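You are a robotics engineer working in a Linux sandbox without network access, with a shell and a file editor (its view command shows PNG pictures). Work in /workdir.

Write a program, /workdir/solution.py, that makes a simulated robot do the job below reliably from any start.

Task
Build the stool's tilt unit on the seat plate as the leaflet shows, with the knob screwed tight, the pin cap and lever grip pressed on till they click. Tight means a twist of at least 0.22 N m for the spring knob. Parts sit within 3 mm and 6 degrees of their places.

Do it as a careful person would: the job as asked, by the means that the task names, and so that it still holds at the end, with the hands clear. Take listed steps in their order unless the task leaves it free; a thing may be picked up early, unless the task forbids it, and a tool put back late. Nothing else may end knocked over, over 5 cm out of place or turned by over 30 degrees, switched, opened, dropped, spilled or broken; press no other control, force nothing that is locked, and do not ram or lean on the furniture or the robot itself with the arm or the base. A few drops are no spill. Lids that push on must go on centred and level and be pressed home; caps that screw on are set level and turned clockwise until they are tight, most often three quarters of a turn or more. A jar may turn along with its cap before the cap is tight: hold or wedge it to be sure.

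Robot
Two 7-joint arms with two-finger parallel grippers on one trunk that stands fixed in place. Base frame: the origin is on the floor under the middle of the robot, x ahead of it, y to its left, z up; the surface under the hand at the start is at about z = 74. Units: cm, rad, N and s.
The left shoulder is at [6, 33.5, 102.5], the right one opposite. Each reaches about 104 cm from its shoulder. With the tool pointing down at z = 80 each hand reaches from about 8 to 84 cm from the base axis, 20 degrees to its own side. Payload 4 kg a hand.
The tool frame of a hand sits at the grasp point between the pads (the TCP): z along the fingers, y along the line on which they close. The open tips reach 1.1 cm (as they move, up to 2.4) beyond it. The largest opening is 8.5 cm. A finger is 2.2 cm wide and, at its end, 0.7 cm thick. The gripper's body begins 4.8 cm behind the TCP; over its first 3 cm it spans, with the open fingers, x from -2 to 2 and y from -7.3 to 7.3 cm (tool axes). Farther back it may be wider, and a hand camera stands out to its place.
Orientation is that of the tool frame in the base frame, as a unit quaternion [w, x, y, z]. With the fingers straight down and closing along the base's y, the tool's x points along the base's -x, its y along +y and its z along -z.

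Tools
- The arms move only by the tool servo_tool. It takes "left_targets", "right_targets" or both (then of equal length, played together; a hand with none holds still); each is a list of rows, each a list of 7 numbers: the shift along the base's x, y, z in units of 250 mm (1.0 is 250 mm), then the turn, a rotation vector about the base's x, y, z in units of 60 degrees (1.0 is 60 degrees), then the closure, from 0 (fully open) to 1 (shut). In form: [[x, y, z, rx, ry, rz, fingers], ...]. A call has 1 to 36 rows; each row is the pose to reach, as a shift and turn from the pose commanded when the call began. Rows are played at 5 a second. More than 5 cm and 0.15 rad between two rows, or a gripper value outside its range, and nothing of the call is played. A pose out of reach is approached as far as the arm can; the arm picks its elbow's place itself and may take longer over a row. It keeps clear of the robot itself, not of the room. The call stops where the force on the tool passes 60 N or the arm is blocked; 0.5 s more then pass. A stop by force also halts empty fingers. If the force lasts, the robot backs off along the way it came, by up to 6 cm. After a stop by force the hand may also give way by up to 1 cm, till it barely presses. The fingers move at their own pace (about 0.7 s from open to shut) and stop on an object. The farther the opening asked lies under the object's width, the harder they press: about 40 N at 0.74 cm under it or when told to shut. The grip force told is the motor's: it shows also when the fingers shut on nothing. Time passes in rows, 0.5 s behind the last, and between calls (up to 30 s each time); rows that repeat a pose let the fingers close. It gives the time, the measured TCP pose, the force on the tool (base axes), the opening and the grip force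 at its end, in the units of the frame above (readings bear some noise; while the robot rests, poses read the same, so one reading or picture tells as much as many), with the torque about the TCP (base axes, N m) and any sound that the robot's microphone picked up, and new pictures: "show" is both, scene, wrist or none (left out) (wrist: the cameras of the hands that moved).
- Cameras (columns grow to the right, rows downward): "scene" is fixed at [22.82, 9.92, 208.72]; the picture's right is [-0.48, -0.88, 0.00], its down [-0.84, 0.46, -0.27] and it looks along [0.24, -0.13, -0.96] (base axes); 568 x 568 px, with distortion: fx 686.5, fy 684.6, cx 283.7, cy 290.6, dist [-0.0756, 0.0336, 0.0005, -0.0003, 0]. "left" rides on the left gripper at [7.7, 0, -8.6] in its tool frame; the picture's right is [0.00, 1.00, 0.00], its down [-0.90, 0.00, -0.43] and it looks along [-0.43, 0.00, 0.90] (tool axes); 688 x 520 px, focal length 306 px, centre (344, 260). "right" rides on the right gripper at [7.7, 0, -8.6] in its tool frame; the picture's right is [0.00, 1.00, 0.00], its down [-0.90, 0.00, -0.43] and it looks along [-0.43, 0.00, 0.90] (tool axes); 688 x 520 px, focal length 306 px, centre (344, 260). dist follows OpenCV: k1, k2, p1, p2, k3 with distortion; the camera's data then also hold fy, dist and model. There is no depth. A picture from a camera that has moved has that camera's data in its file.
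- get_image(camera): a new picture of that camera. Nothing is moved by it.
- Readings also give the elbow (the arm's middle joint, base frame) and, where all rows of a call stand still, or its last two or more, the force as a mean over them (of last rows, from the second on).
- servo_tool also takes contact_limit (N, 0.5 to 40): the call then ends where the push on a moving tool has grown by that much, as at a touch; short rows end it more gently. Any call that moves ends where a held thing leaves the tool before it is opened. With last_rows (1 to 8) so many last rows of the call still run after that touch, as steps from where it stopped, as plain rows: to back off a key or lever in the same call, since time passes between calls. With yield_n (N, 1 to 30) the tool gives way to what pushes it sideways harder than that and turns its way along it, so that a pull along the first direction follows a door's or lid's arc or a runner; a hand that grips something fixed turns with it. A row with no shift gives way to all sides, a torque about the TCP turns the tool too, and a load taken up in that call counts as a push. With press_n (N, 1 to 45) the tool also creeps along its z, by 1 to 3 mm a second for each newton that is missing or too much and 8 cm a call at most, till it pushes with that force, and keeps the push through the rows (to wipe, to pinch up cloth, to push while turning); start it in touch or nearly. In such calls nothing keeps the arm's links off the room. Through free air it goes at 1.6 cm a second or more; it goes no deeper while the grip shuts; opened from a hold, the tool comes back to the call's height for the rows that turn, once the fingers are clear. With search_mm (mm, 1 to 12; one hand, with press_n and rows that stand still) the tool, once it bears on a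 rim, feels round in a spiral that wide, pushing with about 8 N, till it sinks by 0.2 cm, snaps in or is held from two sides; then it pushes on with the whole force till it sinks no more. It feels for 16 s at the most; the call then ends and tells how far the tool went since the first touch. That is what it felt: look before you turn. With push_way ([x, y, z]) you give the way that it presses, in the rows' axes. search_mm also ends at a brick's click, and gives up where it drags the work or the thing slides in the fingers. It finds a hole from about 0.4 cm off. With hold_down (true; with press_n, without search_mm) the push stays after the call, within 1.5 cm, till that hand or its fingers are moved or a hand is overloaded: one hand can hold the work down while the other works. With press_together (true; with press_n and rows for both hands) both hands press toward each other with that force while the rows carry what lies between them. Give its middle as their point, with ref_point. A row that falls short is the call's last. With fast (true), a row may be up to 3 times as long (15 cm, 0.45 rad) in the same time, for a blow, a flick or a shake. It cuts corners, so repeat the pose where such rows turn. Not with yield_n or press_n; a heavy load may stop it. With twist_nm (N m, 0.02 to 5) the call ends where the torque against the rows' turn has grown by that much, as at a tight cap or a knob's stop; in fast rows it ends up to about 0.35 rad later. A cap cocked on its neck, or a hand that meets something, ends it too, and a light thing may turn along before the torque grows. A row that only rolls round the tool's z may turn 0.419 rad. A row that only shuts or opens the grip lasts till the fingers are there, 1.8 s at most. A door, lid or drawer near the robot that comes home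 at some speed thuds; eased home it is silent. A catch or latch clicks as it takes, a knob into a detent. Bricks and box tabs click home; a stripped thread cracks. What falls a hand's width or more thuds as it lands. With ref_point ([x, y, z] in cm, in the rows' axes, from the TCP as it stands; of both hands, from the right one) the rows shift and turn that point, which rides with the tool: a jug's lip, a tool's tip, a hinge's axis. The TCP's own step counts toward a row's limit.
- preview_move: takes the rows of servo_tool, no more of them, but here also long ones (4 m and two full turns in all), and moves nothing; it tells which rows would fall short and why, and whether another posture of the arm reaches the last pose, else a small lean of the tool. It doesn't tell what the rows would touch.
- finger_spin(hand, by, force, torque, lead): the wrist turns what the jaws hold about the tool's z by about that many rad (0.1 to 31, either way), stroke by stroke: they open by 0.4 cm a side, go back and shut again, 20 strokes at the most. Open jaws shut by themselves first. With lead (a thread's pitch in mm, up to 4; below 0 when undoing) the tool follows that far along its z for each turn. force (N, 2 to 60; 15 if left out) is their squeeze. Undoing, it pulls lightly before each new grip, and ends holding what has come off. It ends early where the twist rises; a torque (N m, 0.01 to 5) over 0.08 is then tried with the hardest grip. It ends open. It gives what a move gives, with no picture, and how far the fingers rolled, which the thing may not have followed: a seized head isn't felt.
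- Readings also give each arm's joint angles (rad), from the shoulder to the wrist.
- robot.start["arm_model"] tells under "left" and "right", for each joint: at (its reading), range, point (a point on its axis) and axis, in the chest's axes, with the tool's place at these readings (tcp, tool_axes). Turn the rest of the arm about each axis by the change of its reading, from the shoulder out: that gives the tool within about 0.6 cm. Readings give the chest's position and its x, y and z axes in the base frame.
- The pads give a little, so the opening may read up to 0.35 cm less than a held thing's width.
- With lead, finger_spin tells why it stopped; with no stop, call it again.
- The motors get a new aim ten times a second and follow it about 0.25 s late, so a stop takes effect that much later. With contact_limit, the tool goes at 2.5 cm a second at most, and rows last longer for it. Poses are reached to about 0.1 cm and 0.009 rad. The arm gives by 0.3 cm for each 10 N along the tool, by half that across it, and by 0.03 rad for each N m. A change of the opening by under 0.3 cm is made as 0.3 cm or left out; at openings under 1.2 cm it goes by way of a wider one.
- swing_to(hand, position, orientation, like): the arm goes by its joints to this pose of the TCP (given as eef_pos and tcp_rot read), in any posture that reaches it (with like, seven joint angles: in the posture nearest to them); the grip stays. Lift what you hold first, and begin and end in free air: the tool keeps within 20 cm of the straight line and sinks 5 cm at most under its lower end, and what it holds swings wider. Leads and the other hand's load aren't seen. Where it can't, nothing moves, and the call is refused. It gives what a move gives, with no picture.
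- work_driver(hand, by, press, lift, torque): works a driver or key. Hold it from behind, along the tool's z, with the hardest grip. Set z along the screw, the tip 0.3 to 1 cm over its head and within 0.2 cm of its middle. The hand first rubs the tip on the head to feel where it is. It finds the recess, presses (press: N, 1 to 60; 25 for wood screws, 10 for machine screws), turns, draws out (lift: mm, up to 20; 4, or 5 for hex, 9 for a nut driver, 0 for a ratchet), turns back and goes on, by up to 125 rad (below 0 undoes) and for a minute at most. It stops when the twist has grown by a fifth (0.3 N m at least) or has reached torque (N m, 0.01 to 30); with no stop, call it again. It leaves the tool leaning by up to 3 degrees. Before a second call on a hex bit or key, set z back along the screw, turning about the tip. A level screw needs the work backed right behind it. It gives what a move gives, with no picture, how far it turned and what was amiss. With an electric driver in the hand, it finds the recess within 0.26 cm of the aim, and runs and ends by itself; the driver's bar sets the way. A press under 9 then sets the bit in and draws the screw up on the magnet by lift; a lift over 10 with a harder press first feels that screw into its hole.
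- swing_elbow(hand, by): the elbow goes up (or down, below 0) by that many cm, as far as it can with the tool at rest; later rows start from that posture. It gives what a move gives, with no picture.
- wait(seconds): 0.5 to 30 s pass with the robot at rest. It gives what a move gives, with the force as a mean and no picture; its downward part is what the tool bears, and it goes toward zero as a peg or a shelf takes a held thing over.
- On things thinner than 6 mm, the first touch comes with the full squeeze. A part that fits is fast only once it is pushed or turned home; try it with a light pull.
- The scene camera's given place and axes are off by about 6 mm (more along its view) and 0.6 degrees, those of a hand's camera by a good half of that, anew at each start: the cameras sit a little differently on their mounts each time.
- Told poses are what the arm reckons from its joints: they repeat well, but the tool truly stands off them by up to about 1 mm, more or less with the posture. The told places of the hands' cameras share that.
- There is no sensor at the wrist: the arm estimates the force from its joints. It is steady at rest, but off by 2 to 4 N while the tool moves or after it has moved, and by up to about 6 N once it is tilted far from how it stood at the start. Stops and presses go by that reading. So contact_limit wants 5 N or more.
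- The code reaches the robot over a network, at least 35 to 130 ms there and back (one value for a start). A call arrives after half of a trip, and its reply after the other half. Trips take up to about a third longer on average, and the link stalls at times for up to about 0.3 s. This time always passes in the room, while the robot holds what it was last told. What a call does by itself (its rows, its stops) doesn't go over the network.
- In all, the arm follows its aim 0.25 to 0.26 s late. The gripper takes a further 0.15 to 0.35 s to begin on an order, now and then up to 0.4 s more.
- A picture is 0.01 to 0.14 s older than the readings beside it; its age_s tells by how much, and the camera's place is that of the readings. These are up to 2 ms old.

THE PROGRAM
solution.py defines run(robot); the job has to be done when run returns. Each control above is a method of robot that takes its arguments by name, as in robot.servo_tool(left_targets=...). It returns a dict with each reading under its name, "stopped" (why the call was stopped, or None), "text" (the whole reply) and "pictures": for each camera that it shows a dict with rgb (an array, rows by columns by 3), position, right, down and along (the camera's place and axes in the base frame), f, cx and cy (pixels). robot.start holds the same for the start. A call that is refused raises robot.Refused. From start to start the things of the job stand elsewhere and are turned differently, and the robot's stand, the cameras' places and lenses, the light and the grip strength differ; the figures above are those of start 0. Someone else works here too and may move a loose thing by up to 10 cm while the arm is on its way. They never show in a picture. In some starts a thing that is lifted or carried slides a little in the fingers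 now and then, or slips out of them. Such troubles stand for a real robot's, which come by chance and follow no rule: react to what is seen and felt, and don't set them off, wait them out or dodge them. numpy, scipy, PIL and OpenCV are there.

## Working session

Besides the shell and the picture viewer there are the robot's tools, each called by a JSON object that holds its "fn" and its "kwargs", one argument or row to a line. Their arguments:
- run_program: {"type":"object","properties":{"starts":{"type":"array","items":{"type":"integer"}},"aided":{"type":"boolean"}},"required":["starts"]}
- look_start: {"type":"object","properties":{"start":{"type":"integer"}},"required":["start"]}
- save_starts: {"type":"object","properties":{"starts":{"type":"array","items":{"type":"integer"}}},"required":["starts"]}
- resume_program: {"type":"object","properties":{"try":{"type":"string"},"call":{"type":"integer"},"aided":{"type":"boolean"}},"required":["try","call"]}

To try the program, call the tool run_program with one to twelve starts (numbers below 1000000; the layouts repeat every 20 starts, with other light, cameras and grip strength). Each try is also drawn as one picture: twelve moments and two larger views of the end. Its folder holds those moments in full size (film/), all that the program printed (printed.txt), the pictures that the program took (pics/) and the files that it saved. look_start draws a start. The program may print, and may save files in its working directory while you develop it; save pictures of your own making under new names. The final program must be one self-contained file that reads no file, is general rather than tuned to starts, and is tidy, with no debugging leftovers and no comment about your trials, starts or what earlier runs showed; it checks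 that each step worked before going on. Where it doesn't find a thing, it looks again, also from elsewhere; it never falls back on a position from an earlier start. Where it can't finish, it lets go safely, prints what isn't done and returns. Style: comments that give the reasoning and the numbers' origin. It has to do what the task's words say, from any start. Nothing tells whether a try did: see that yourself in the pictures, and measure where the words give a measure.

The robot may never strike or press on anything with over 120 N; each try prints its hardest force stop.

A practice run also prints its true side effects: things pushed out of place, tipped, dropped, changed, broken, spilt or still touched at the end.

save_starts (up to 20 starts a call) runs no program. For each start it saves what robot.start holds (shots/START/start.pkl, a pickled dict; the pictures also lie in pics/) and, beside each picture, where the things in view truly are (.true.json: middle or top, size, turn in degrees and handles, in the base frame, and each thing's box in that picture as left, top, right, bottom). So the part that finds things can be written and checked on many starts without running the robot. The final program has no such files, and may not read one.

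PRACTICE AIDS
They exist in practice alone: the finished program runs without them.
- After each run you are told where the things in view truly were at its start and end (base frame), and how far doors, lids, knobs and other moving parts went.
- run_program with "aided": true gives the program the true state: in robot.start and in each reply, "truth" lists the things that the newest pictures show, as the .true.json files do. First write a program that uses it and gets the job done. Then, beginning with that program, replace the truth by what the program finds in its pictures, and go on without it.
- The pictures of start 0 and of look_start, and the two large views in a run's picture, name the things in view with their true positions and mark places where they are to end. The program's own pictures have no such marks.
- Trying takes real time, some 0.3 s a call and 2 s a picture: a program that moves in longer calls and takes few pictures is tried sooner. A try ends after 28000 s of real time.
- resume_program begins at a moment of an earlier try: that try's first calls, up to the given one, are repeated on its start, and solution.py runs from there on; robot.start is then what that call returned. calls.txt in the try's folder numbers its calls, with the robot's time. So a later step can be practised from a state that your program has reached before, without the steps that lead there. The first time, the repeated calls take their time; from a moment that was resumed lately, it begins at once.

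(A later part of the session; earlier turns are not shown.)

```bash
cd /workdir; cat src/d_find.py
```

```text
# ---------------------------------------------------------------- finding the parts

def plane(plate, x, y, z, cell):
    """A level grid of points; the ranges and the height count from the plate's first place."""
    return apply(plate.home, np.stack(np.meshgrid(np.arange(*x, cell), np.arange(*y, cell), z, indexing="ij"), -1)[:, :, 0])


def sample(image, uv):
    return cv2.remap(image, uv.astype("f4"), None, cv2.INTER_LINEAR)


def paint_map(view, plate, paint):
    """From 0 to 1, where a paint shows. Colours are taken against the board's wood in the same
    picture, which removes the light and the camera's cast; the limits lie between the paints."""
    if view.paint[0] != paint:
        colour = np.log(view.smooth + 6)
        X = plane(plate, (-18, 21), (-30, 31), 0, 1.0).reshape(-1, 3)
        X = X[view.sees(X, margin=0.5) & (abs(X - plate.T[:3, 3])[:, :2] > [11, 9]).any(1)]
        pixels = sample(colour, view.pixel(X)[None])[0] if len(X) > 20 else colour[::8, ::8].reshape(-1, 3)
        pixels = pixels[np.argsort(pixels[:, 2] - pixels[:, 0])]
        r, light, b = np.moveaxis(colour - np.median(pixels[len(pixels) // 10:len(pixels) // 2], 0), 2, 0)
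        red, blue = r - light, b - light
        plain = step(red, 0.25, 0.1) * step(blue, -0.2, -0.05) * step(blue, 0.6, 0.45)
        grey = plain * step(blue, 0.05, 0.17)
        view.paint = paint, {
            "red": step(red, 0.3, 0.55) * step(blue, -0.2, -0.05), "blue": step(blue, 0.42, 0.58),
            "yellow": step(blue, -0.12, -0.3) * step(red, 0.32, 0.2),
            "black": plain * step(light, -0.4, -0.7) * np.maximum(grey, step(light, -0.9, -1.3)),
            "cloth": step(red, 0.15, 0.3) * step(blue, 0.05, -0.05), "pale": grey * step(light, -0.7, -0.3),
            "mirror": np.maximum(grey, plain * step(light, -0.2, -0.55))}[paint].astype("f4"), {}
    return view.paint[1]


PAINT = dict(stop="red", cap="blue", spring="yellow", pin="yellow", housing="black", knob="black", grip="black",
             seat="pale", disc="pale", rod="pale", sleeve="mirror")
EITHER_WAY_UP = ("stop", "sleeve", "spring", "disc")


def clues(view, plate, kind, at):
    """Four maps at about 10 pixels a cm near `at`: the edges (as cos and sin of twice their angle), the
    part's paint, and what fingers and leaflet leave free. Also the scale against the picture."""
    level = int(np.clip(round(2 * np.log2(view.f[0] / max(apply(view.back, at)[2], 5) / 10)), 0, 3))
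    painted, known = paint_map(view, plate, PAINT[kind]), view.paint[2]
    if view.free is None:
        v, u = np.mgrid[2:view.rgb.shape[0]:4, 2:view.rgb.shape[1]:4]
        rays = np.dstack([(np.dstack([u, v]) - view.centre) / view.f, np.ones(u.shape)]).reshape(-1, 3)
        free = view.sees(apply(view.T, rays * 20), margin=0.25)
        free &= ~Body(LEAFLET, plate.home).hides(apply(view.T, rays * 90), view.eye)
        view.free = free.reshape(u.shape).astype("f4")
    if level not in known:
        scale = 2 ** (-level / 2)
        small = cv2.resize(view.smooth, None, fx=scale, fy=scale, interpolation=cv2.INTER_AREA)
        fit = lambda image: cv2.resize(image, small.shape[1::-1], interpolation=cv2.INTER_AREA)
        dx, dy = (cv2.Sobel(small, -1, *order, scale=1 / 8) for order in ((1, 0), (0, 1)))
        edges = np.dstack([(dx * dx - dy * dy).sum(2), 2 * (dx * dy).sum(2)])
        edges = cv2.GaussianBlur(edges / ((dx * dx + dy * dy).sum(2, keepdims=True) + 9 ** 2), (0, 0), 0.9)
        maps = np.dstack([edges, fit(painted), np.ones(small.shape[:2], "f4")])
        known[level] = np.pad(maps * fit(view.free)[..., None], ((1, 1), (1, 1), (0, 0))), scale
    return known[level]


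def template_scores(views, plate, kind, T, shifts):
    """How well the part at T, moved by each of the shifts, fits the pictures' edges and paint."""
    shape, centre = SHAPES[kind], T[:3, 3]
    edge, paint, weight, count = np.zeros((4, len(shifts)))
    for view in views:
        maps, scale = clues(view, plate, kind, centre)
        points, share, inner = shape.sketch(apply(inv(T), view.eye))
        X = apply(T, np.vstack([points[:, :3], points[:, :3] + 0.01 * points[:, 3:], inner]))
        uv, n = (view.pixel(X) + 0.5) * scale + 0.5, len(points)
        tx, ty = unit(uv[n:2 * n] - uv[:n]).T
        moved = (view.pixel(centre + shifts) - view.pixel(centre)) * scale
        got = sample(maps, np.vstack([uv[:n], uv[2 * n:]]).astype("f4") + moved[:, None].astype("f4"))
        edge += got[:, :n, 0] @ (share * (ty * ty - tx * tx)) - got[:, :n, 1] @ (share * 2 * tx * ty)
        weight += got[:, :n, 3] @ share
        paint += got[:, n:, 2].mean(1)
        count += got[:, n:, 3].mean(1)
    return edge / (weight + 0.15) * (0.15 + paint / (count + 0.1))


def attitudes(kind):
    """The ways in which a part may lie, so finely spaced that its rim moves by about 0.7 cm between them."""
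    radius = SHAPES[kind].radius
    yaws = lambda tilt: np.linspace(0, 2 * np.pi, int(max(1, 2 * np.pi * max(radius, 1.7) * tilt / 0.7)), endpoint=False)
    if kind == "housing":
        return [turn(yaw * UP) @ turn(roll * EX) for yaw in yaws(1) for roll in rad([0, 90, 180, 270])]
    tilts = [90] if radius > 4 else np.arange(0, 91 if kind in EITHER_WAY_UP else 181, 22.5)
    return [turn(yaw * UP) @ turn(tilt * EY) for tilt in rad(tilts) for yaw in yaws(np.sin(tilt))]


def best_views(views, X, count):
    """The nearest of the pictures that show most of these points."""
    merit = [view.sees(X).mean() / norm(view.eye - X.mean(0)) for view in views]
    return [views[i] for i in np.argsort(merit)[::-1][:count] if merit[i] > 0]


def quality(views, plate, part, others):
    """From 0 to 1: are the part's edges there, and does it show its paint? Under 0.35 it isn't that part."""
    edges, amount = agreement(views, part, others)
    if part.kind == "rod":  # any long edge looks like the rod, but goes on beyond its ends
        edges -= max(agreement(views, Part("rod", part.T @ pose(z * UP)), others)[0] for z in (-14, 14)) / 2
    painted = []
    for view in views:
        X = apply(part.T, part.shape.sketch(apply(inv(part.T), view.eye))[2])
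        X = X[view.sees(X, [b for b in others if b is not part])]
        if len(X):
            painted.extend(sample(paint_map(view, plate, PAINT[part.kind]), view.pixel(X)[None])[0])
    return edges * step(amount, 0, 12) * step(np.mean(painted or 0), 0.1, 0.65)


def ground(plate, X):
    """The height of what lies under these points: the table, the board or the plate's sheet."""
    Y, Z = (apply(inv(T), X)[..., :2] for T in (plate.home, plate.T))
    on_board, on_plate = ((Y > BOARD[0]) & (Y < BOARD[1])).all(-1), (abs(Z) < [10, 8]).all(-1)
    return plate.T[2, 3] + BOARD_THICK * (on_board - 1.0) + SHEET * on_plate


def oddness(plate, kind, T):
    """A handicap for a slanting part: a small one if its middle hangs over an edge, else a large one."""
    if abs(np.sin(2 * rad(angle(T[:3, 2], UP)))) < 0.15:
        return 0
    under = ground(plate, apply(T, 1.2 * SHAPES[kind].cloud)).max()
    return 0.05 if under > ground(plate, T[:3, 3] + lattice([-0.3, 0.3], [-0.3, 0.3], [0])).min() else 0.15


def fitted(views, plate, kind, T, others, reaches=(5, 4, 3, 2.5, 2, 1.5)):
    """The part fitted from T on. One that stands or lies level stays so (a long one may slope a little),
    and it lies on the ground unless it is clearly higher, on a rest."""
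    tilt = 0.25 if oddness(plate, kind, T) else 0.02 if SHAPES[kind].radius > 4 else 0.001
    part = Part(kind, T, (0.4, 0.4, 0.4, tilt, tilt, 0.25))
    adjust(views, [part], reaches[:3], others)
    gap = part.cloud()[:, 2].min() - ground(plate, part.T[:3, 3])
    if tilt < 0.1 and gap < 0.65:
        part.T[2, 3], part.slack[2] = part.T[2, 3] - gap, 0.01
    adjust(views, [part], reaches[1:], others)
    if tilt > 0.1 and not oddness(plate, kind, part.T):
        z = part.T[:3, 2]
        level = swing(z, z * (UP if abs(z[2]) > 0.5 else 1 - UP)) @ part.T[:3, :3]
        return fitted(views, plate, kind, pose(part.T[:3, 3], level), others, reaches)
    return part


def right_way_round(views, plate, part, others):
    """Of a part and its twins turned end for end, the one that explains the most edge. Where the pictures
    can't tell, it lies as it is supplied: the way round in which it goes into the unit."""
    def merit(twin):
        share, amount = agreement(views, twin, others)
        return (share - 0.3) * amount * (1.15 if twin.T[2, 2] > 0.5 or twin.T[2, 2] > -0.5 and twin.T[1, 2] > 0.9 else 1)
    axes = () if part.kind in EITHER_WAY_UP else np.eye(3) if part.kind == "housing" else [EX]
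    twins, shifts = [part], np.outer(np.arange(-1.2, 1.3, 0.15), part.T[:3, 2])
    for T in (part.T @ pose(R=turn(np.pi * axis)) for axis in axes):
        T = shifted(T, shifts[template_scores(views, plate, part.kind, T, shifts).argmax()])
        twins.append(fitted(views, plate, part.kind, T, others))
    return max(twins, key=merit)


def guesses(views, plate, kind, others, floor):
    """Rough poses of a part: for each attitude, where its paint and its rim show in a view from above.

    That view is the mean of the pictures, laid onto the level of the rim, where they all agree.
    """
    shape, cell, levels, found = SHAPES[kind], 0.4, {}, {}
    grid = plane(plate, *(((-14, 13), (-8, 8)) if floor else ((-26, 36), (-48, 38))), floor, cell)
    hull = lambda X: cv2.convexHull(((X @ plate.home[:3, :3])[:, 1::-1] / cell).round().astype("i4"))
    unclaimed = np.ones(grid.shape[:2], "f4")
    for body in others:
        if body is not plate and (not floor or body.cloud()[:, 2].max() > grid[0, 0, 2] + 0.2):
            cv2.fillConvexPoly(unclaimed, hull(body.cloud() - grid[0, 0]), 0)
    for R in attitudes(kind):
        X, half = shape.cloud @ R.T, int(shape.radius / cell) + 5
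        wide = norm(X[:, :2], axis=1) > 0.9 * norm(X[:, :2], axis=1).max()
        level = max(round(2 * ((X[wide, 2].max() if abs(R[2, 2]) > 0.99 else 0) - X[:, 2].min())) / 2, 1.5 * (shape.radius > 4))
        if level not in levels:
            total = 0
            for view in views:
                maps, scale = clues(view, plate, kind, apply(view.T, [0, 0, 30]))
                got = sample(maps, (view.pixel(grid + level * UP) + 0.5) * scale + 0.5)
                total = total + np.dstack([np.hypot(got[..., 0], got[..., 1]), got[..., 2:]])
            levels[level] = [total[..., k] / (total[..., 2] + 0.2) * unclaimed for k in (0, 1)]
        edge, paint = levels[level]
        inside = cv2.fillConvexPoly(np.zeros((2 * half + 1,) * 2, "f4"), hull(X) + half, 1)
        rim, around = inside - cv2.erode(inside, None), cv2.dilate(inside, None, iterations=3) - inside
        mean = lambda image, mask: cv2.filter2D(image, -1, mask / mask.sum())
        fit = mean(paint, inside) * (0.1 + mean(edge, rim) - mean(edge, around) + 0.3 * (1 - mean(paint, around)))
        peaks = np.flatnonzero((fit == cv2.dilate(fit, np.ones((9, 9)))) & (fit > 0.02))
        for i in peaks[np.argsort(-fit.flat[peaks])[:12 if abs(R[2, 2]) > 0.99 else 4]]:
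            T = pose(grid.reshape(-1, 3)[i] - X[:, 2].min() * UP, R)
            found.setdefault(round(R[2, 2], 2), []).append((fit.flat[i] * (1 - 4 * oddness(plate, kind, T)), T))
    return [T for alike in found.values() for _, T in sorted(alike, key=lambda g: -g[0])[:20 if kind == "housing" else 36]]


def find(views, plate, kind, others, floor=0):
    """The part of this kind that fits the pictures best, and its quality; `others` are known already.
    With a `floor` it is looked for on the unit, at that height."""
    # It may lie on the table, on the board's edge, on the board, or up to 1.3 higher on a rest.
    shifts = lattice(np.arange(-0.8, 0.9, 0.2), np.arange(-0.8, 0.9, 0.2), [-0.9, -0.45, 0, 0.5, 1, 1.3])
    tried, chosen = [], {}
    for T in guesses(views, plate, kind, others, floor):
        spot = tuple((T[:2, 3] / 2).round())
        if spot not in chosen:
            chosen[spot] = best_views(views, T[:3, 3] + lattice(*[[-1, 1]] * 3) * [1.5, 1.5, 0.5], 5)
        scores = template_scores(chosen[spot], plate, kind, T, shifts)
        tried.append((scores.max() * (1 - 2 * oddness(plate, kind, T)), shifted(T, shifts[scores.argmax()]), chosen[spot]))
    fits = []
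    for _, T, seen in sorted(tried, key=lambda t: -t[0]):
        if len(fits) == 5:
            break
        core = apply(T, 0.7 * SHAPES[kind].cloud)
        if max(body.fills(core).mean() for body in others) < 0.2 and all(
                norm(T[:3, 3] - F[:3, 3]) > 1.5 or abs(T[:3, 2] @ F[:3, 2]) < 0.95 for _, F, _, _ in fits):
            part = fitted(seen, plate, kind, T, others)
            fits.append((quality(seen, plate, part, others) - oddness(plate, kind, part.T), T, part, seen))
    if not fits:
        return None, 0
    score, _, part, seen = max(fits, key=lambda f: f[0])
    return right_way_round(seen, plate, part, others), score


def find_near(view, plate, part, others):
    """A part that should lie within 1.5 cm of its known place, and its quality, from one close picture."""
    tilt = 0.1 if oddness(plate, part.kind, part.T) else 0.002
    shifts, fits = lattice(*[np.arange(-1.5, 1.6, 0.15)] * 2, [0]), []
    for shift in (0, shifts[template_scores([view], plate, part.kind, part.T, shifts).argmax()]):
        seen = Part(part.kind, shifted(part.T, shift), (0.3, 0.3, 0.04, tilt, tilt, 0.1))
        adjust([view], [seen], (6, 4, 3, 2, 1.5, 1.5), others)
        fits.append((seen, quality([view], plate, seen, others)))
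    return max(fits, key=lambda f: f[1])


def find_entered(views, plate, kind, place, others):
    """A part that sits in its place or part of the way in, and its quality."""
    fits = []
    for short in np.arange(-0.8 * (kind == "knob"), place.run, 0.4):
        part = Part(kind, shifted(place.T, -short * place.way), (0.15, 0.15, 0.15, 0.03, 0.03, 0.03))
        seen = best_views(views, part.cloud()[::20], 3)
        adjust(seen, [part], (4, 3, 2), others)
        fits.append((part, quality(seen, plate, part, others)))
    return max(fits, key=lambda f: f[1])


def find_held(view, plate, part, others, way):
    """The part in the fingers, and the agreement of its edges. One picture hardly tells how far away it is,
    so a shift across the sight of over 0.3 mm counts as a slide along `way`, in which it was last loaded."""
    ray, closing = unit(part.T[:3, 3] - view.eye), view.tool[:3, 1]
    across, way = unit(np.cross(closing, ray)), unit(way - closing * (way @ closing))

    def fit(T, depth, pitch):
        held = Part(part.kind, T, (0.1, 0.03, depth, 0.005, pitch, 0.005))
        held.axes = np.c_[across, closing, ray]
        adjust([view], [held], (5, 4, 3, 2, 1.5, 1.5), others)
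        return held, agreement([view], held, others)[0]

    near = fit(part.T, 0.012, 0.01)
    shift = (near[0].T - part.T)[:3, 3] @ across
    if abs(shift) > 0.03 and abs(way @ across) > 0.3:
        near = fit(shifted(part.T, way * (shift - 0.03 * np.sign(shift)) / (way @ across)), 0.012, 0.01)
    # It may also have slid far, or have turned between the pads.
    shifts = np.outer(np.arange(-2, 2.1, 0.1), way)
    tried = [(score, shifted(T, shift)) for pitch in rad(np.arange(-30, 31, 6))
             for T in [pose(part.T[:3, 3], turn(pitch * closing) @ part.T[:3, :3])]
             for score, shift in zip(template_scores([view], plate, part.kind, T, shifts), shifts)]
    far = max((fit(T, 0.025, 0.1) for T in (near[0].T, max(tried, key=lambda t: t[0])[1])), key=lambda f: f[1])
    note("held", shift, near[1], far[1], (far[0].T[:3, 3] - part.T[:3, 3]) @ far[0].axes, np.degrees(rotvec(far[0].T[:3, :3] @ part.T[:3, :3].T) @ closing))
    return far if far[1] > near[1] + 0.15 else near
```

```bash
cd /workdir; cat src/e_plan.py
```

```text
# ---------------------------------------------------------------- choosing grasps and paths

# Where along its own z a part is gripped, and how wide it is there.
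ZONES = dict(stop=(-0.42, 0.42, 1.98), housing=(-1.5, 1.5, 5.2), pin=(3.15, 4.25, 1.78), cap=(-0.5, 0.8, 1.78),
             sleeve=(-1.85, 1.85, 3.4), seat=(-0.65, 0.05, 3.78), spring=(-1.8, 1.8, 3.07), disc=(-0.15, 0.15, 3.58),
             knob=(-1.25, 0.55, 4.55), rod=(-6.5, 1.5, 0.78), grip=(-1.8, 2.05, 1.76))
# The cradles under the parts that are supplied lying: from and to along the part. They are 2.4 wide
# and end 0.3 under its axis. The disc lies on a thin post.
CRADLES = dict(pin=[(2.3, 2.7), (-2.5, -2.1)], rod=[(4.5, 4.9), (-4.5, -4.1)], cap=[(-0.35, 0.65)],
               grip=[(1.05, 1.45), (-1.45, -1.05)])
NARROW, WIDE = 0.8, 2.2  # how much wider than a part the fingers open, in a tight spot and in the open
GAP = 0.6  # between a part and what it is to go onto, when it is lined up


class Bench:
    """What stands on the table."""

    def __init__(self, plate):
        self.plate, self.leaflet = plate, Body(LEAFLET, plate.home)
        (x0, y0), (x1, y1) = BOARD
        rim = np.vstack([lattice(np.arange(x0, x1, 0.3), [y0, y1], [0]), lattice([x0], np.arange(y0, y1, 0.3), [0])])
        self.fixed = [apply(plate.home, rim)]
        self.loose, self.built = [], plate.riders
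        self.tried = []  # the tool poses that the present step has used already

    def bodies(self, but=None):
        return [b for b in [self.plate, self.leaflet, *self.built, *self.loose] if b is not but]

    def points(self, but=None):
        """Points on all that stands out from the ground, and on the board's rim."""
        X = np.vstack([b.cloud() for b in self.bodies(but)])
        return np.vstack(self.fixed + [X[X[:, 2] > ground(self.plate, X) + 0.05]])

    def add_rest(self, part):
        """Notes the cradles or the post under a part that lies clear of the ground."""
        floor, axis = ground(self.plate, part.T[:3, 3]), part.T[:3, 2]
        if part.cloud()[:, 2].min() > floor + 0.65:
            frame = pose(part.T[:3, 3], np.c_[unit(np.cross(axis, UP)), axis, UP])
            heights = np.linspace(floor - part.T[2, 3], -0.3, 5)
            for a, b in CRADLES.get(part.kind, ()):
                self.fixed.append(apply(frame, lattice(np.linspace(-1.2, 1.2, 9), np.linspace(a, b, 4), heights)))
            if part.kind == "disc":
                self.fixed.append(part.T[:3, 3] + lattice([-0.5, 0.5], [-0.5, 0.5], heights))

    def headroom(self, T, width):
        """How far a hand at T can go on along its z till it is about to touch the ground."""
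        hand = Gripper.at(width)
        corners = apply(T, hand.corners)
        return (corners[:, 2] - ground(self.plate, corners) - hand.lift).min() / max(-T[2, 2], 0.1)

    def handicap(self, tool):
        """A cost for poses like those tried before, so that a second attempt differs from the first."""
        return sum(0.8 for T in self.tried
                   if norm((T - tool)[:3, 3]) < 3 and norm(rotvec(T[:3, :3] @ tool[:3, :3].T)) < rad(20))

    def free_spots(self, part):
        """Spots on the board, well apart, where a part can be put down with room for the hand."""
        X = self.points(but=part)
        grid = apply(self.plate.home, lattice(np.arange(-16, 10), np.arange(-27, 28), [0]))
        ring = (part.shape.radius + 0.7) * unit(lattice([-1, 0, 1], [-1, 0, 1], [0]))
        level = (abs(ground(self.plate, grid[:, None] + ring) - grid[:, None, 2]) < 0.1).all(1)
        clear = cKDTree(X[X[:, 2] > grid[0, 2] + 0.4, :2]).query(grid[:, :2])[0] - part.shape.radius
        merit = np.where(level & (clear > 1), np.minimum(clear, 5) - 0.05 * grid[:, 0] - 0.04 * abs(grid[:, 1]), -np.inf)
        spots = []
        while len(spots) < 5 and merit.max() > -np.inf:
            spots.append(grid[merit.argmax()])
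            merit[norm(grid - spots[-1], axis=1) < 9] = -np.inf
        return spots

    def route(self, hand, A, B, width, load=np.zeros((0, 3))):
        """A path from A to B that keeps hand and load (points in the tool frame) 1.2 cm off everything, and
        no higher, so that a part that slips out doesn't fall far. The tool turns as it would if the joints
        went straight to their goal, which keeps them within their ranges."""
        X, gripper = self.points(), Gripper.at(width)
        tree = cKDTree(X)
        qa, qb = (posture(hand, within_reach(hand, T, 73))[0] for T in (A, B))
        reach = max(70.5, *(norm(T[:3, 3] - WRIST * T[:3, 2] - SHOULDER * [1, SIDE[hand], 1]) + 0.1 for T in (A, B)))
        shares = np.linspace(0, 1, int(max(norm(B[:3, 3] - A[:3, 3]) / 1.2, abs(qb - qa).max() / 0.08)) + 2)
        path = [A] + [pose((1 - s) * A[:3, 3] + s * B[:3, 3], tool_at(hand, qa + s * (qb - qa))[:3, :3])
                      for s in shares[1:-1]] + [B]
        raised = lambda T, z: within_reach(hand, pose([*T[:2, 3], z], T[:3, :3]), reach)

        def blocked(T):
            low = apply(T, np.vstack([gripper.corners, load]))
            return ((low[:, 2] < ground(self.plate, low) + 1.2).any() or gripper.touches(apply(inv(T), X), 1.2)
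                    or (tree.query(apply(T, load), distance_upper_bound=1.2)[0] < 2).any())

        heights = []
        for T in path:
            heights.append(T[2, 3])
            while blocked(raised(T, heights[-1])) and heights[-1] < self.plate.T[2, 3] + 25:
                heights[-1] += 0.7
        heights = np.max([np.r_[heights[1:], 0], heights, np.r_[0, heights[:-1]]], axis=0)
        heights = np.minimum(np.maximum.accumulate(heights), np.maximum.accumulate(heights[::-1])[::-1])
        return [raised(T, z) for T, z in zip(path, heights)] + [B]


class Place:
    """Where a part is to go on a base, and how. A grasp's tilt is the angle from the wrist's direction to the
    part's z, counted toward the camera."""

    def __init__(self, base, local, depth=0.9, way=-UP, tilt=None, hands=HANDS, strict=False, aside=False,
                 fall=0, settle=np.eye(4), backing=None):
        self.base, self.local, self.hands = base, local, hands
        self.run, self.local_way = depth + GAP, way  # how far it goes in, and which way in the base's axes
        self.tilt, self.strict = tilt, strict  # the tilt that the camera likes; strict: no other will do
        self.aside = aside  # the hand keeps to its own side, since the other works opposite
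        self.fall = fall  # how high above its place the part is let go
        self.settle = settle  # how it moves on from where it is put
        self.backing = backing  # a body and a point on it, where the left hand takes the push

    @property
    def T(self):
        return self.base.T @ self.local

    @property
    def way(self):
        return self.base.T[:3, :3] @ self.local_way

    def short(self, T):
        """How far a part at T has still to go."""
        return (self.T[:3, 3] - T[:3, 3]) @ self.way

    def entered(self, T):
        aside = norm(np.cross(self.T[:3, 3] - T[:3, 3], self.way))
        return aside < 0.4 and -1.2 < self.short(T) < self.run - GAP and abs(T[:3, 2] @ self.T[:3, 2]) > 0.96


class Plan:
    """A way to move a part to a place: the hand, the part's pose in it, the tool's poses at both ends, and
    the opening to come with."""

    def __init__(self, cost, part, place, hand, in_hand, pick, drop, opening):
        self.cost, self.part, self.place, self.hand = cost, part, place, hand
        self.in_hand, self.pick, self.drop, self.opening = in_hand, pick, drop, opening


def holds(kind, tilt):
    """Grasps at one tilt. For each, the part's pose in the tool frame as the tips just come level with
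    it, and the cost of the grip at depths of 0, 0.05, 0.1 ... from there."""
    z0, z1, width = ZONES[kind]
    tip, depths = fingertip(width), np.arange(0, 3.5, 0.05)
    faces = lattice(np.arange(-8, 8.1, 0.25) if kind == "housing" else [0], [0], np.linspace(z0, z1, 41))
    for spin in (0, np.pi) if kind == "housing" else (0,):
        R = turn((np.pi - tilt) * EY) @ turn(spin * UP)
        x, _, z = (faces @ R.T).T
        middle, half = (x.max() + x.min()) / 2, (x.max() - x.min()) / 2
        for side in middle + np.linspace(-1, 1, 5 + 2 * int(half * 1.5)) * (half + 0.7 - 0.6 * min(half / 2, 1)):
            under = abs(x - side) < 1.05
            first = z[under].min(initial=np.inf)
            inside = np.minimum(1.1 - abs(x[under] - side), depths[:, None] - (z[under] - first))
            if under.any():
                best, length = inside.max(1), (inside > 0.05).sum(1) * (z1 - z0) / 41 / (8 if kind == "housing" else 1)
                cost = 0.3 / np.maximum(best, 0.01) + 2 * step(length / min(z1 - z0, 1.8), 1, 0) ** 2 + 0.1 * abs(side)
                yield pose([-side, 0, tip - first], R), np.where(best > 0.17, cost + 0.15 * depths, np.inf)


def stances(hand, kind, T, G, path):
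    """The tool's poses that hold a part at T by G, turned about the part's axis, with their costs; the
    hand has to reach each of the shifts in `path` too."""
    found = []
    for spin in [0] if kind == "housing" else rad(np.arange(0, 360, 15 if abs(T[2, 2]) > 0.8 else 7.5)):
        S = T @ pose(R=turn(spin * UP))
        tool = S @ inv(G)
        lean = angle(tool[:3, 2], -UP)
        if lean < 63 and abs(tool[2, 1]) < 0.72:
            strain = max(posture(hand, shifted(tool, shift))[1] for shift in path)
            if strain < 6:
                found.append((0.5 * strain + (lean / 50) ** 2 + 3 * tool[2, 1] ** 2, S))
    return sorted(found, key=lambda f: f[0])


def plan_move(bench, part, start, place, limit):
    """The cheapest grasp under the limit that suits the part both at `start` and at its place, or None."""
    kind, width, goal, best = part.kind, ZONES[part.kind][2], shifted(place.T, place.fall * UP), None
    points = bench.points(but=part)
    proud = part.shape.cloud[(norm(part.shape.cloud[:, :2], axis=1) > width / 2 + 0.1) & (kind != "housing")]
    around = lambda T: np.vstack([points[norm(points - T[:3, 3], axis=1) < 24], apply(T, proud)])
    here, there, corners = around(start), around(goal), Gripper.at(width).corners
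    run = [-place.way * s for s in (0, place.run, place.run / 2)]
    room = lambda X, tool, w: Gripper.at(w).room(apply(inv(tool), X))
    lying = [start] + [start @ pose(R=turn(np.pi * EX))] * (kind in EITHER_WAY_UP)
    options, known = [], {}
    for tilt in [place.tilt] if place.strict else range(-180, 180, 10):
        off = 0 if place.tilt is None else min(abs((tilt - place.tilt + 180) % 360 - 180) / 35, 1.5)
        for hand, T, (G, costs) in itertools.product(place.hands, lying, holds(kind, rad(tilt))):
            options.append((off + costs.min(), hand, T, G, off + costs))
    for bound, hand, T, G, costs in sorted(options, key=lambda o: o[0]):
        grip_cost = lambda depth: costs[:max(int(depth / 0.05) + 1, 1)].min()
        ends = []
        for end, at, path in (("drop", goal, run[:2]), (id(T), T, [0, 3 * UP])):
            key = hand, end, tuple(G[:3, :3].round(3).flat), round(G[0, 3] / 2)
            if key not in known:
                known[key] = stances(hand, kind, at, G, path) if bound < limit and all(ends) else []
            ends.append(known[key])
        if not all(ends):
            continue
        drops, picks = [], []
        for found, stands, least in ((drops, ends[0], ends[1][0][0]), (picks, ends[1], ends[0][0][0])):
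            for cost, S in stands:
                if bound + cost + least > limit:
                    break
                tool = S @ inv(G)
                cost, depth = cost + bench.handicap(tool), bench.headroom(tool, width)
                if cost + least + grip_cost(depth) > limit or any(
                        c + grip_cost(d) < cost + grip_cost(depth) + 0.1 for c, d, *_ in found):
                    continue
                if found is picks:
                    depth = min(depth, *(room(here, tool, width + w) for w in (0, NARROW)))
                    found.append((cost + 0.7, depth, tool, width + NARROW))
                    found.append((cost, min(depth, room(here, tool, width + WIDE)), tool, width + WIDE))
                elif not place.aside or (SIDE[hand] * apply(inv(bench.plate.T) @ tool, corners)[:, 1]
                                         > 1.5 - 0.2 * corners[:, 2]).all():
                    depth = min(depth, room(there, tool, width + NARROW), *(room(there, shifted(tool, s), width) for s in run))
                    found.append((cost, depth, tool))
            if not any(grip_cost(f[1]) < limit for f in found):
                break
        for (a, room_a, drop), (b, room_b, pick, opening) in itertools.product(drops, picks):
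            cost = grip_cost(min(room_a, room_b))
            if a + b + cost < limit:
                limit, deeper = a + b + cost, pose(0.05 * np.argmax(costs == cost) * UP)
                best = Plan(limit, part, place, hand, inv(deeper) @ G, pick @ deeper, drop @ deeper, opening)
    return best


def stopovers(bench, part, place):
    """Places on the board from which a part may be gripped anew: set as in the unit, or on its side."""
    attitudes, goal = [], place.T[:3, :3]
    if part.kind == "housing" or goal[2, 2] > 0.9:
        attitudes += [goal] + [goal @ turn(np.pi / 2 * axis) for axis in (EX, -EX, EY, -EY)[:2 if part.kind == "housing" else 4]
                               if part.T[2, 2] < 0.7 and part.kind not in ("disc", "seat")]
    else:
        attitudes += [goal, turn(np.pi / 2 * UP) @ goal]
    for fall, R, spot in itertools.product((0, 0.7), attitudes, bench.free_spots(part)):
        T = pose(spot - (part.shape.cloud @ R.T)[:, 2].min() * UP, R)
        yield Place(bench.leaflet, inv(bench.leaflet.T) @ T, fall=fall)


def plan_fetch(bench, kind, place):
    """The next move that brings a part of this kind to its place: straight there, or else to a stopover."""
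    parts, best, limit = [part for part in bench.loose if part.kind == kind], None, 7.0
    for part in parts:
        best = plan_move(bench, part, part.T, place, limit) or best
        limit = best.cost if best else limit
    for part in parts:
        for stopover in stopovers(bench, part, place):
            if limit < 4.5:  # good enough
                return best
            second = plan_move(bench, part, stopover.T, place, limit - 1.5)
            first = second and plan_move(bench, part, part.T, stopover, limit - 1.5)
            if first:
                best, limit = first, max(first.cost, second.cost) + 1.5
    # A part that lies upside down takes two stopovers, the first on its side.
    turns = (plan_move(bench, part, part.T, stopover, limit) for part in parts for stopover in stopovers(bench, part, place)
             if stopover.T[2, 2] > part.T[2, 2] + 0.5)
    return best or next(filter(None, turns), None)


def plan_room(bench, kind):
    """A move that takes the nearest neighbour away from a part that the fingers can't get at."""
    pairs = [(cKDTree(part.cloud()).query(other.cloud())[0].min(), other) for part in bench.loose if part.kind == kind
             for other in bench.loose if other is not part]
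    for distance, other in sorted(pairs, key=lambda p: p[0]):
        for spot in bench.free_spots(other) if distance < 5 and not oddness(bench.plate, other.kind, other.T) else ():
            T = pose(spot + (other.T[2, 3] - other.cloud()[:, 2].min()) * UP, other.T[:3, :3])
            plan = plan_move(bench, other, other.T, Place(bench.leaflet, inv(bench.leaflet.T) @ T), 7.0)
            if plan and norm(spot - other.T[:3, 3]) > 6:
                return plan


def plan_touch(bench, hand, point, way, lean):
    """A pose in which an edge of the shut fingertips bears on `point` along `way`, with the wrist leaning
    out to the hand's own side by `lean` degrees or more."""
    gripper, X, options = Gripper.at(0), bench.points(), []
    X = X[((X - point) @ way < -0.25) | (norm(X - point, axis=1) > 3)]  # all but the face to be touched
    X = X[X[:, 2] > bench.plate.T[2, 3] + SHEET + 0.1]
    for yaw, ahead, out in itertools.product((90, 270), range(0, 41, 10), range(lean, lean + 31, 10)):
        R = bench.plate.T[:3, :3] @ turn(-rad(ahead) * EY) @ aimed(yaw, 0, -out * SIDE[hand])
        corners = gripper.corners @ R.T
        T = pose(point - corners[corners @ way > (corners @ way).max() - 0.02].mean(0), R)
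        inward = -(SIDE[hand] * corners @ bench.plate.T[:3, 1]).min()
        options.append((posture(hand, T)[1] + (ahead / 30) ** 2 + (out - lean) / 20 + inward / 2, T))
    for cost, T in sorted(options, key=lambda o: o[0]):
        if cost < 12 and not any(gripper.touches(apply(inv(shifted(T, z * UP - 0.5 * way)), X), 0.3) for z in (0, 2, 4, 7)):
            return T
    raise Trouble("there is no room to steady the unit")
```

```bash
cd /workdir; sed -n 1,290p src/g_job.py
```

```text
# ---------------------------------------------------------------- looking and moving about

KIT = ("housing", "stop", "stop", "stop", "cap", "spring", "pin", "knob", "grip", "disc", "seat", "rod", "sleeve")
TABLE = 74.0  # the surface under the hands at the start, roughly; a touch on the plate gives the true height
FOUND = 0.35  # the least quality of a fit that is believed


def correction(kind, T, goal):
    """The move that brings a part from T to the goal; a round one isn't turned about its axis."""
    way = goal[:3, 2] * (np.sign(goal[:3, 2] @ T[:3, 2]) if kind in EITHER_WAY_UP else 1)
    R = goal[:3, :3] @ T[:3, :3].T if kind == "housing" else swing(T[:3, 2], way)
    return pose(goal[:3, 3] - R @ T[:3, 3], R)


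def camera_at(eye, R):
    return pose(eye - R @ CAMERA[:3, 3], R)


class Scout:
    """The two arms, and what their cameras find on the table."""

    def __init__(self, robot):
        self.robot, self.arms = robot, {hand: Arm(robot, hand) for hand in HANDS}
        self.plate = Body(Shape(PLATE.solids[0]), pose((TABLE + BOARD_THICK) * UP), (1, 1, 0.3, 1e-4, 1e-4, 0.05))
        self.bench = None

    def overhead(self, arm, T):
        """The pose raised so far that a swing, which may sink by 5 cm, stays above the 12 cm of the unit."""
        lowest = apply(T, Gripper.at(OPEN).corners)[:, 2].min()
        return within_reach(arm.hand, shifted(T, max(self.plate.T[2, 3] + 17 - lowest, 0) * UP), 69.5)

    def rise(self, arm):
        if arm.steadying is not None:
            arm.nudge(-1.5 * arm.steadying, 0.5)
            arm.steadying = None
        top = self.overhead(arm, arm.aim)
        if top[2, 3] > arm.aim[2, 3] + 0.1:
            arm.line(top, 4)

    def park(self, arm):
        if not arm.parked:
            self.rise(arm)
            arm.swing_to(pose([40, 42 * SIDE[arm.hand], 102], aimed(30 * SIDE[arm.hand])))
            arm.parked = True

    def go(self, arm, T, opening):
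        """Takes the empty hand to T, from above; the other makes room unless it is at work."""
        other = self.arms[OTHER[arm.hand]]
        if other.held is None and other.steadying is None:
            self.park(other)
        self.rise(arm)
        arm.asked, arm.parked = min(opening, OPEN), False
        arm.swing_to(self.overhead(arm, T))
        if arm.line(T, 3, rest=2):
            raise Trouble("the hand met something on its way down")

    def picture(self, arm):
        reply = self.robot.get_image(camera=arm.hand)
        return View(reply["pictures"][arm.hand], arm.hand, arm.width, arm.mount)

    def look(self, arm, T):
        self.go(arm, T, OPEN)
        return self.picture(arm)

    def survey(self, arm):
        """Five pictures of this hand's half of the board. The camera turns a lot between them, so that
        they also tell how it sits on the hand."""
        s = SIDE[arm.hand]
        return [self.look(arm, camera_at(apply(self.plate.T, [x, y * s, z]), aimed(yaw * s, lean_x, lean_y * s)))
                for x, y, z, yaw, lean_x, lean_y in ((-20, 22, 32, 10, 0, 0), (-3, 22, 32, 10, 8, 0),
                                                     (-4, -10, 28, 110, 15, -12), (-2, 16, 27, 240, 15, -15),
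                                                     (-10, 16, 30, 200, 0, 0))]

    def first_sight(self, arm):
        """A picture of the plate, and its rough pose from it."""
        height = self.plate.T[2, 3]
        for x, y in ((46, 4), (50, -12), (50, 20), (58, 4)):
            view = self.look(arm, camera_at(np.array([x, y, height + 37]), aimed(10)))
            self.plate.T = find_plate([view], height + SHEET)
            adjust([view], [self.plate], (12, 8, 6, 4, 3, 2), cameras=MOUNT_SLACK)
            note("plate", self.plate.T[:3, 3], agreement([view], self.plate))
            if agreement([view], self.plate)[0] > 0.45:
                return view
        raise Trouble("the seat plate is nowhere to be seen")

    def touch_plate(self, arm):
        """The board's height, from a light touch on a bare corner of the plate."""
        above = lambda z: pose(apply(self.plate.T, [-5, 6, SHEET + fingertip(0) + z]), aimed(200))
        self.go(arm, above(2), 0)
        if not arm.line(above(-2), 0.15, contact_limit=6):
            raise Trouble("the fingers did not find the seat plate")
        return arm.T[2, 3] - fingertip(0) - SHEET

    def take_stock(self):
        """Finds the plate, the cameras' true seats and the parts."""
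        plate, (left, right) = self.plate, self.arms.values()
        views = [self.first_sight(left), *self.survey(left)]
        plate.T[2, 3], plate.slack[2] = self.touch_plate(left), 0.001
        views += self.survey(right)
        adjust(views, [plate], (20, 16, 12, 8, 6, 4, 3), cameras=ARM_SLACK, mounts=True)
        plate.shape = PLATE
        adjust(views, [plate], (4, 3, 2, 2, 1.5, 1.5), cameras=ARM_SLACK, mounts=True)
        note("calibrated", plate.T[:3, 3], agreement(views, plate), left.mount, right.mount, views=views)
        if agreement(views, plate)[0] < 0.5:
            raise Trouble("the pictures do not agree on the seat plate")
        plate.home, plate.slack = plate.T.copy(), np.array([0.3, 0.3, 1e-4, 1e-4, 1e-4, 0.03])
        self.bench = Bench(plate)
        for kind in KIT:
            part, score = find(views, plate, kind, self.bench.bodies())
            note("found", kind, part and apply(inv(plate.T), part.T[:3, 3]), part and part.T[:3, 2], score)
            if score > FOUND:
                part.doubtful = oddness(plate, kind, part.T) > 0  # a slanting one needs a closer look
                self.bench.loose.append(part)
                self.bench.add_rest(part)

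    def close_ups(self, point, count=3, height=22):
        """Pictures of a spot on the table from several sides, 24 degrees off the plumb line."""
        X, poses, views = self.bench.points(), [], []
        for arm, yaw in itertools.product(self.arms.values(), range(0, 360, 20)):
            R = aimed(yaw)
            T = camera_at(np.r_[point[:2], self.plate.T[2, 3] + height] + 0.45 * height * R[:, 0], R)
            for _ in range(6):
                T = within_reach(arm.hand, T, 69.5)
                if not Gripper.at(OPEN).touches(apply(inv(T), X), 2.5):
                    poses.append((posture(arm.hand, T)[1] + angle(T[:3, 2], -UP) / 20, arm, T))
                    break
                T = shifted(T, 2 * UP)
        for _ in range(count):
            alike = lambda T: sum(step(angle(T[:3, 0], view.tool[:3, 0]), 100, 0) for view in views)
            _, arm, T = min(poses, key=lambda p: p[0] + 5 * alike(p[2]) + 1.5 * p[1].parked)
            views.append(self.look(arm, T))
        return views

    def locate(self, view, held=(), anew=False):
        """Updates the pose of the unit, which stands loose on the board; tells whether the picture shows it."""
        others, before, fits = [*self.bench.bodies(), *held], self.plate.T.copy(), []
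        start = find_plate([view], before[2, 3] + SHEET) if anew else before
        for first in ((), (10, 8, 6, 4), (26, 20, 15, 11, 8, 6, 4)):
            self.plate.move_to(start)
            view.error[:] = 0
            view.place()
            adjust([view], [self.plate], (*first, 3, 2, 1.5, 1.5), others, cameras=ARM_SLACK)
            fits.append((agreement([view], self.plate, others)[0], self.plate.T, view.error.copy()))
            if fits[-1][0] > 0.62:
                break
        score, T, error = max(fits, key=lambda f: f[0])
        note("unit", score, len(fits), apply(inv(self.plate.home), T[:3, 3])[:2], np.degrees(rotvec(T[:3, :3] @ self.plate.home[:3, :3].T))[2])
        seen = score > 0.48
        self.plate.move_to(T if seen else before)
        view.error = error * seen
        view.place()
        return seen

    def find_unit(self):
        """A picture from above that shows where the unit stands now."""
        for height in (26, 32, 38):
            view, = self.close_ups(self.plate.T[:3, 3], 1, height)
            if self.locate(view) or self.locate(view, anew=True):
                return view
        raise Trouble("the unit is nowhere to be seen")

    def search(self, kind, place, part=None):
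        """Finds a part that isn't where it was: round that spot first, and then all over the board and
        beside it. It may also lie on the housing, or part of the way into its place. Returns it."""
        others, spot = self.bench.bodies(but=part), (part or place).T[:3, 3]
        floors = (0, DECK) if any(p.kind == "housing" for p in self.bench.built) else (0,)

        def best(views):
            found, score = max([find(views, self.plate, kind, others, floor) for floor in floors]
                               + [find_entered(views, self.plate, kind, place, others)], key=lambda f: f[1])
            note("search", kind, score, found and found.T[:3, 3] - spot, found and found.T[:3, 2], views=views, bodies=found and [found])
            return found, score

        for stage, pictures in enumerate([
                lambda: self.close_ups(spot), *[lambda arm=arm: self.survey(arm) for arm in self.arms.values()],
                *[lambda y=y: self.close_ups(apply(self.plate.home, [8, y, 0]), height=28) for y in (22, -22, -38)]]):
            found, score = best(pictures())
            if score > FOUND - 0.1 and (stage or norm((found.T[:3, 3] - spot)[:2]) > 7):  # seen only from afar
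                found, score = best(self.close_ups(found.T[:3, 3]))
            if score > FOUND + 0.05:
                self.bench.loose[:] = [p for p in self.bench.loose if p is not part] + [found]
                return found
        raise Trouble(f"the {kind} is nowhere to be seen")


# ---------------------------------------------------------------- the job

HOVER = 5.0  # how far short of a grasp the part is looked at once more
SQUEEZE = dict(stop=0.35)  # rubber would shut its own hole; other parts are gripped 1 cm under their width
SEATED = 0.45  # short of its place by less, a part is past every rim that could hold it up
# A blocked part is tried again to these sides: first where the one picture is least sure, along its sight.
# The narrowest entry, the grip's, is 0.3 wide.
DODGES = [(0.2, 0), (-0.2, 0), (0, 0.2), (0, -0.2), (0.42, 0), (-0.42, 0)]


class Job(Scout):
    def pick(self, plan):
        """Grips a part and tells whether the fingers hold it; if it has been moved, they don't try."""
        part, arm, width = plan.part, self.arms[plan.hand], ZONES[plan.part.kind][2]
        self.bench.tried.append(plan.pick)
        self.go(arm, plan.pick @ pose(-HOVER * UP), plan.opening)
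        view = self.picture(arm)
        seen, score = find_near(view, self.plate, part, self.bench.bodies(but=part))
        note("hover", part.kind, seen.T[:3, 3] - part.T[:3, 3], score, view=view, bodies=[seen])
        part.doubtful = score < FOUND
        if part.doubtful:
            return False
        pick, moved = correction(part.kind, part.T, seen.T) @ plan.pick, norm(seen.T[:3, 3] - part.T[:3, 3])
        part.T = seen.T
        if moved > 0.4:
            self.bench.tried.pop()
            return False
        part.doubtful = True
        arm.line(pick @ pose(-2.5 * UP), 1.5)
        if arm.line(pick, 0.5, rest=1, contact_limit=10):
            arm.line(arm.aim @ pose(-0.15 * UP))
        if norm(arm.T[:3, 3] - pick[:3, 3]) < 0.45:
            arm.grip(width - SQUEEZE.get(part.kind, 1.0))
        note("grip", arm.width, width, arm.reply[arm.hand + "_grasp_force"], arm.force)
        if not arm.gripping or not -0.25 < arm.width - width < 0.15:  # pads and rubber give
            arm.grip(plan.opening)
            arm.line(arm.aim @ pose(-HOVER * UP), 1.5)
            return False
        self.bench.loose.remove(part)
        arm.held, arm.in_hand, arm.taken_at = part, inv(arm.T) @ pick @ plan.in_hand, arm.aim
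        arm.in_hand[1, 3] = 0
        return True

    def carry(self, arm, T):
        arm.nudge(1.5 * UP, 0.7)
        path = self.bench.route(arm.hand, arm.aim, T, arm.width, apply(arm.in_hand, arm.held.shape.cloud))
        if arm.play([P for A, B in zip([arm.aim] + path, path) for P in between(A, B, 2)] + [T] * 2):
            raise Trouble(f"the arm was stopped while it carried the {arm.held.kind}")
        note("carried", arm.T[:3, 3] - T[:3, 3], np.degrees(norm(rotvec(arm.T[:3, :3] @ T[:3, :3].T))), arm.q)

    def let_go(self, arm):
        """Opens the fingers just enough and draws them off the part."""
        part, arm.held = arm.held, None
        part.T, part.doubtful = arm.T @ arm.in_hand, True
        self.bench.loose.append(part)
        arm.grip(ZONES[part.kind][2] + NARROW)
        arm.line(arm.aim @ pose(-4 * UP), 1, rest=2)

    def put_down(self, arm, T):
        self.carry(arm, shifted(T, 2 * UP))
        arm.nudge(-2.1 * UP, 0.3, contact_limit=6)
        note("put", arm.T[:3, 3] - T[:3, 3], arm.force)
        self.let_go(arm)

    def take(self, kind, place):
        """Gets a part into a hand in a grasp that suits its place, if need be by way of stopovers. Returns the
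        plan, or None and the part if it has dropped into its place by itself."""
        for _ in range(10):
            parts = [p for p in self.bench.loose if p.kind == kind]
            for part in parts or [None]:
                if part is None or part.doubtful:
                    part = self.search(kind, place, part)
                if place.entered(part.T) and place.short(part.T) < SEATED and kind != "knob":
                    return None, part
            plan = plan_fetch(self.bench, kind, place) or plan_room(self.bench, kind)
            if plan is None:
                raise Trouble(f"the fingers can't get at the {kind}")
            note("plan", plan.part.kind, plan.hand, plan.cost, plan.in_hand[:3, 3], plan.in_hand[:3, 2], plan.place is place or plan.place.local[:3, 3])
            if self.pick(plan):
                if plan.place is place:
                    return plan, plan.part
                self.put_down(self.arms[plan.hand], plan.drop)
        raise Trouble(f"the {kind} could not be gripped")

    def sight(self, arm, place, load=-UP):
        """The held part's pose, from one picture of both it and the unit, and the line of sight to it."""
        view, kind = self.picture(arm), arm.held.kind
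        held = Part(kind, view.tool @ arm.in_hand)
        if not self.locate(view, [held]):
            note("lost", view=view, bodies=[held, self.plate, *self.bench.built])
            raise Trouble("the unit is not where it stood")
        if place.base is not self.plate:
            adjust([view], [place.base], (4, 3, 2, 1.5), [held, *self.bench.bodies()])
        held, score = find_held(view, self.plate, Part(kind, view.tool @ arm.in_hand), self.bench.bodies(), load)
        G = inv(view.tool) @ held.T
        note("sight", kind, "in hand", G[:3, 3] - arm.in_hand[:3, 3], np.degrees(rotvec(G[:3, :3] @ arm.in_hand[:3, :3].T)),
             score, "short", place.short(held.T), view=view, bodies=[held, self.plate, *self.bench.built])
        if score < 0.3:
            raise Trouble(f"the {kind} can't be made out between the fingers")
        arm.in_hand = G
        return held.T, unit(held.T[:3, 3] - view.eye)

    def insert(self, arm, place):
```

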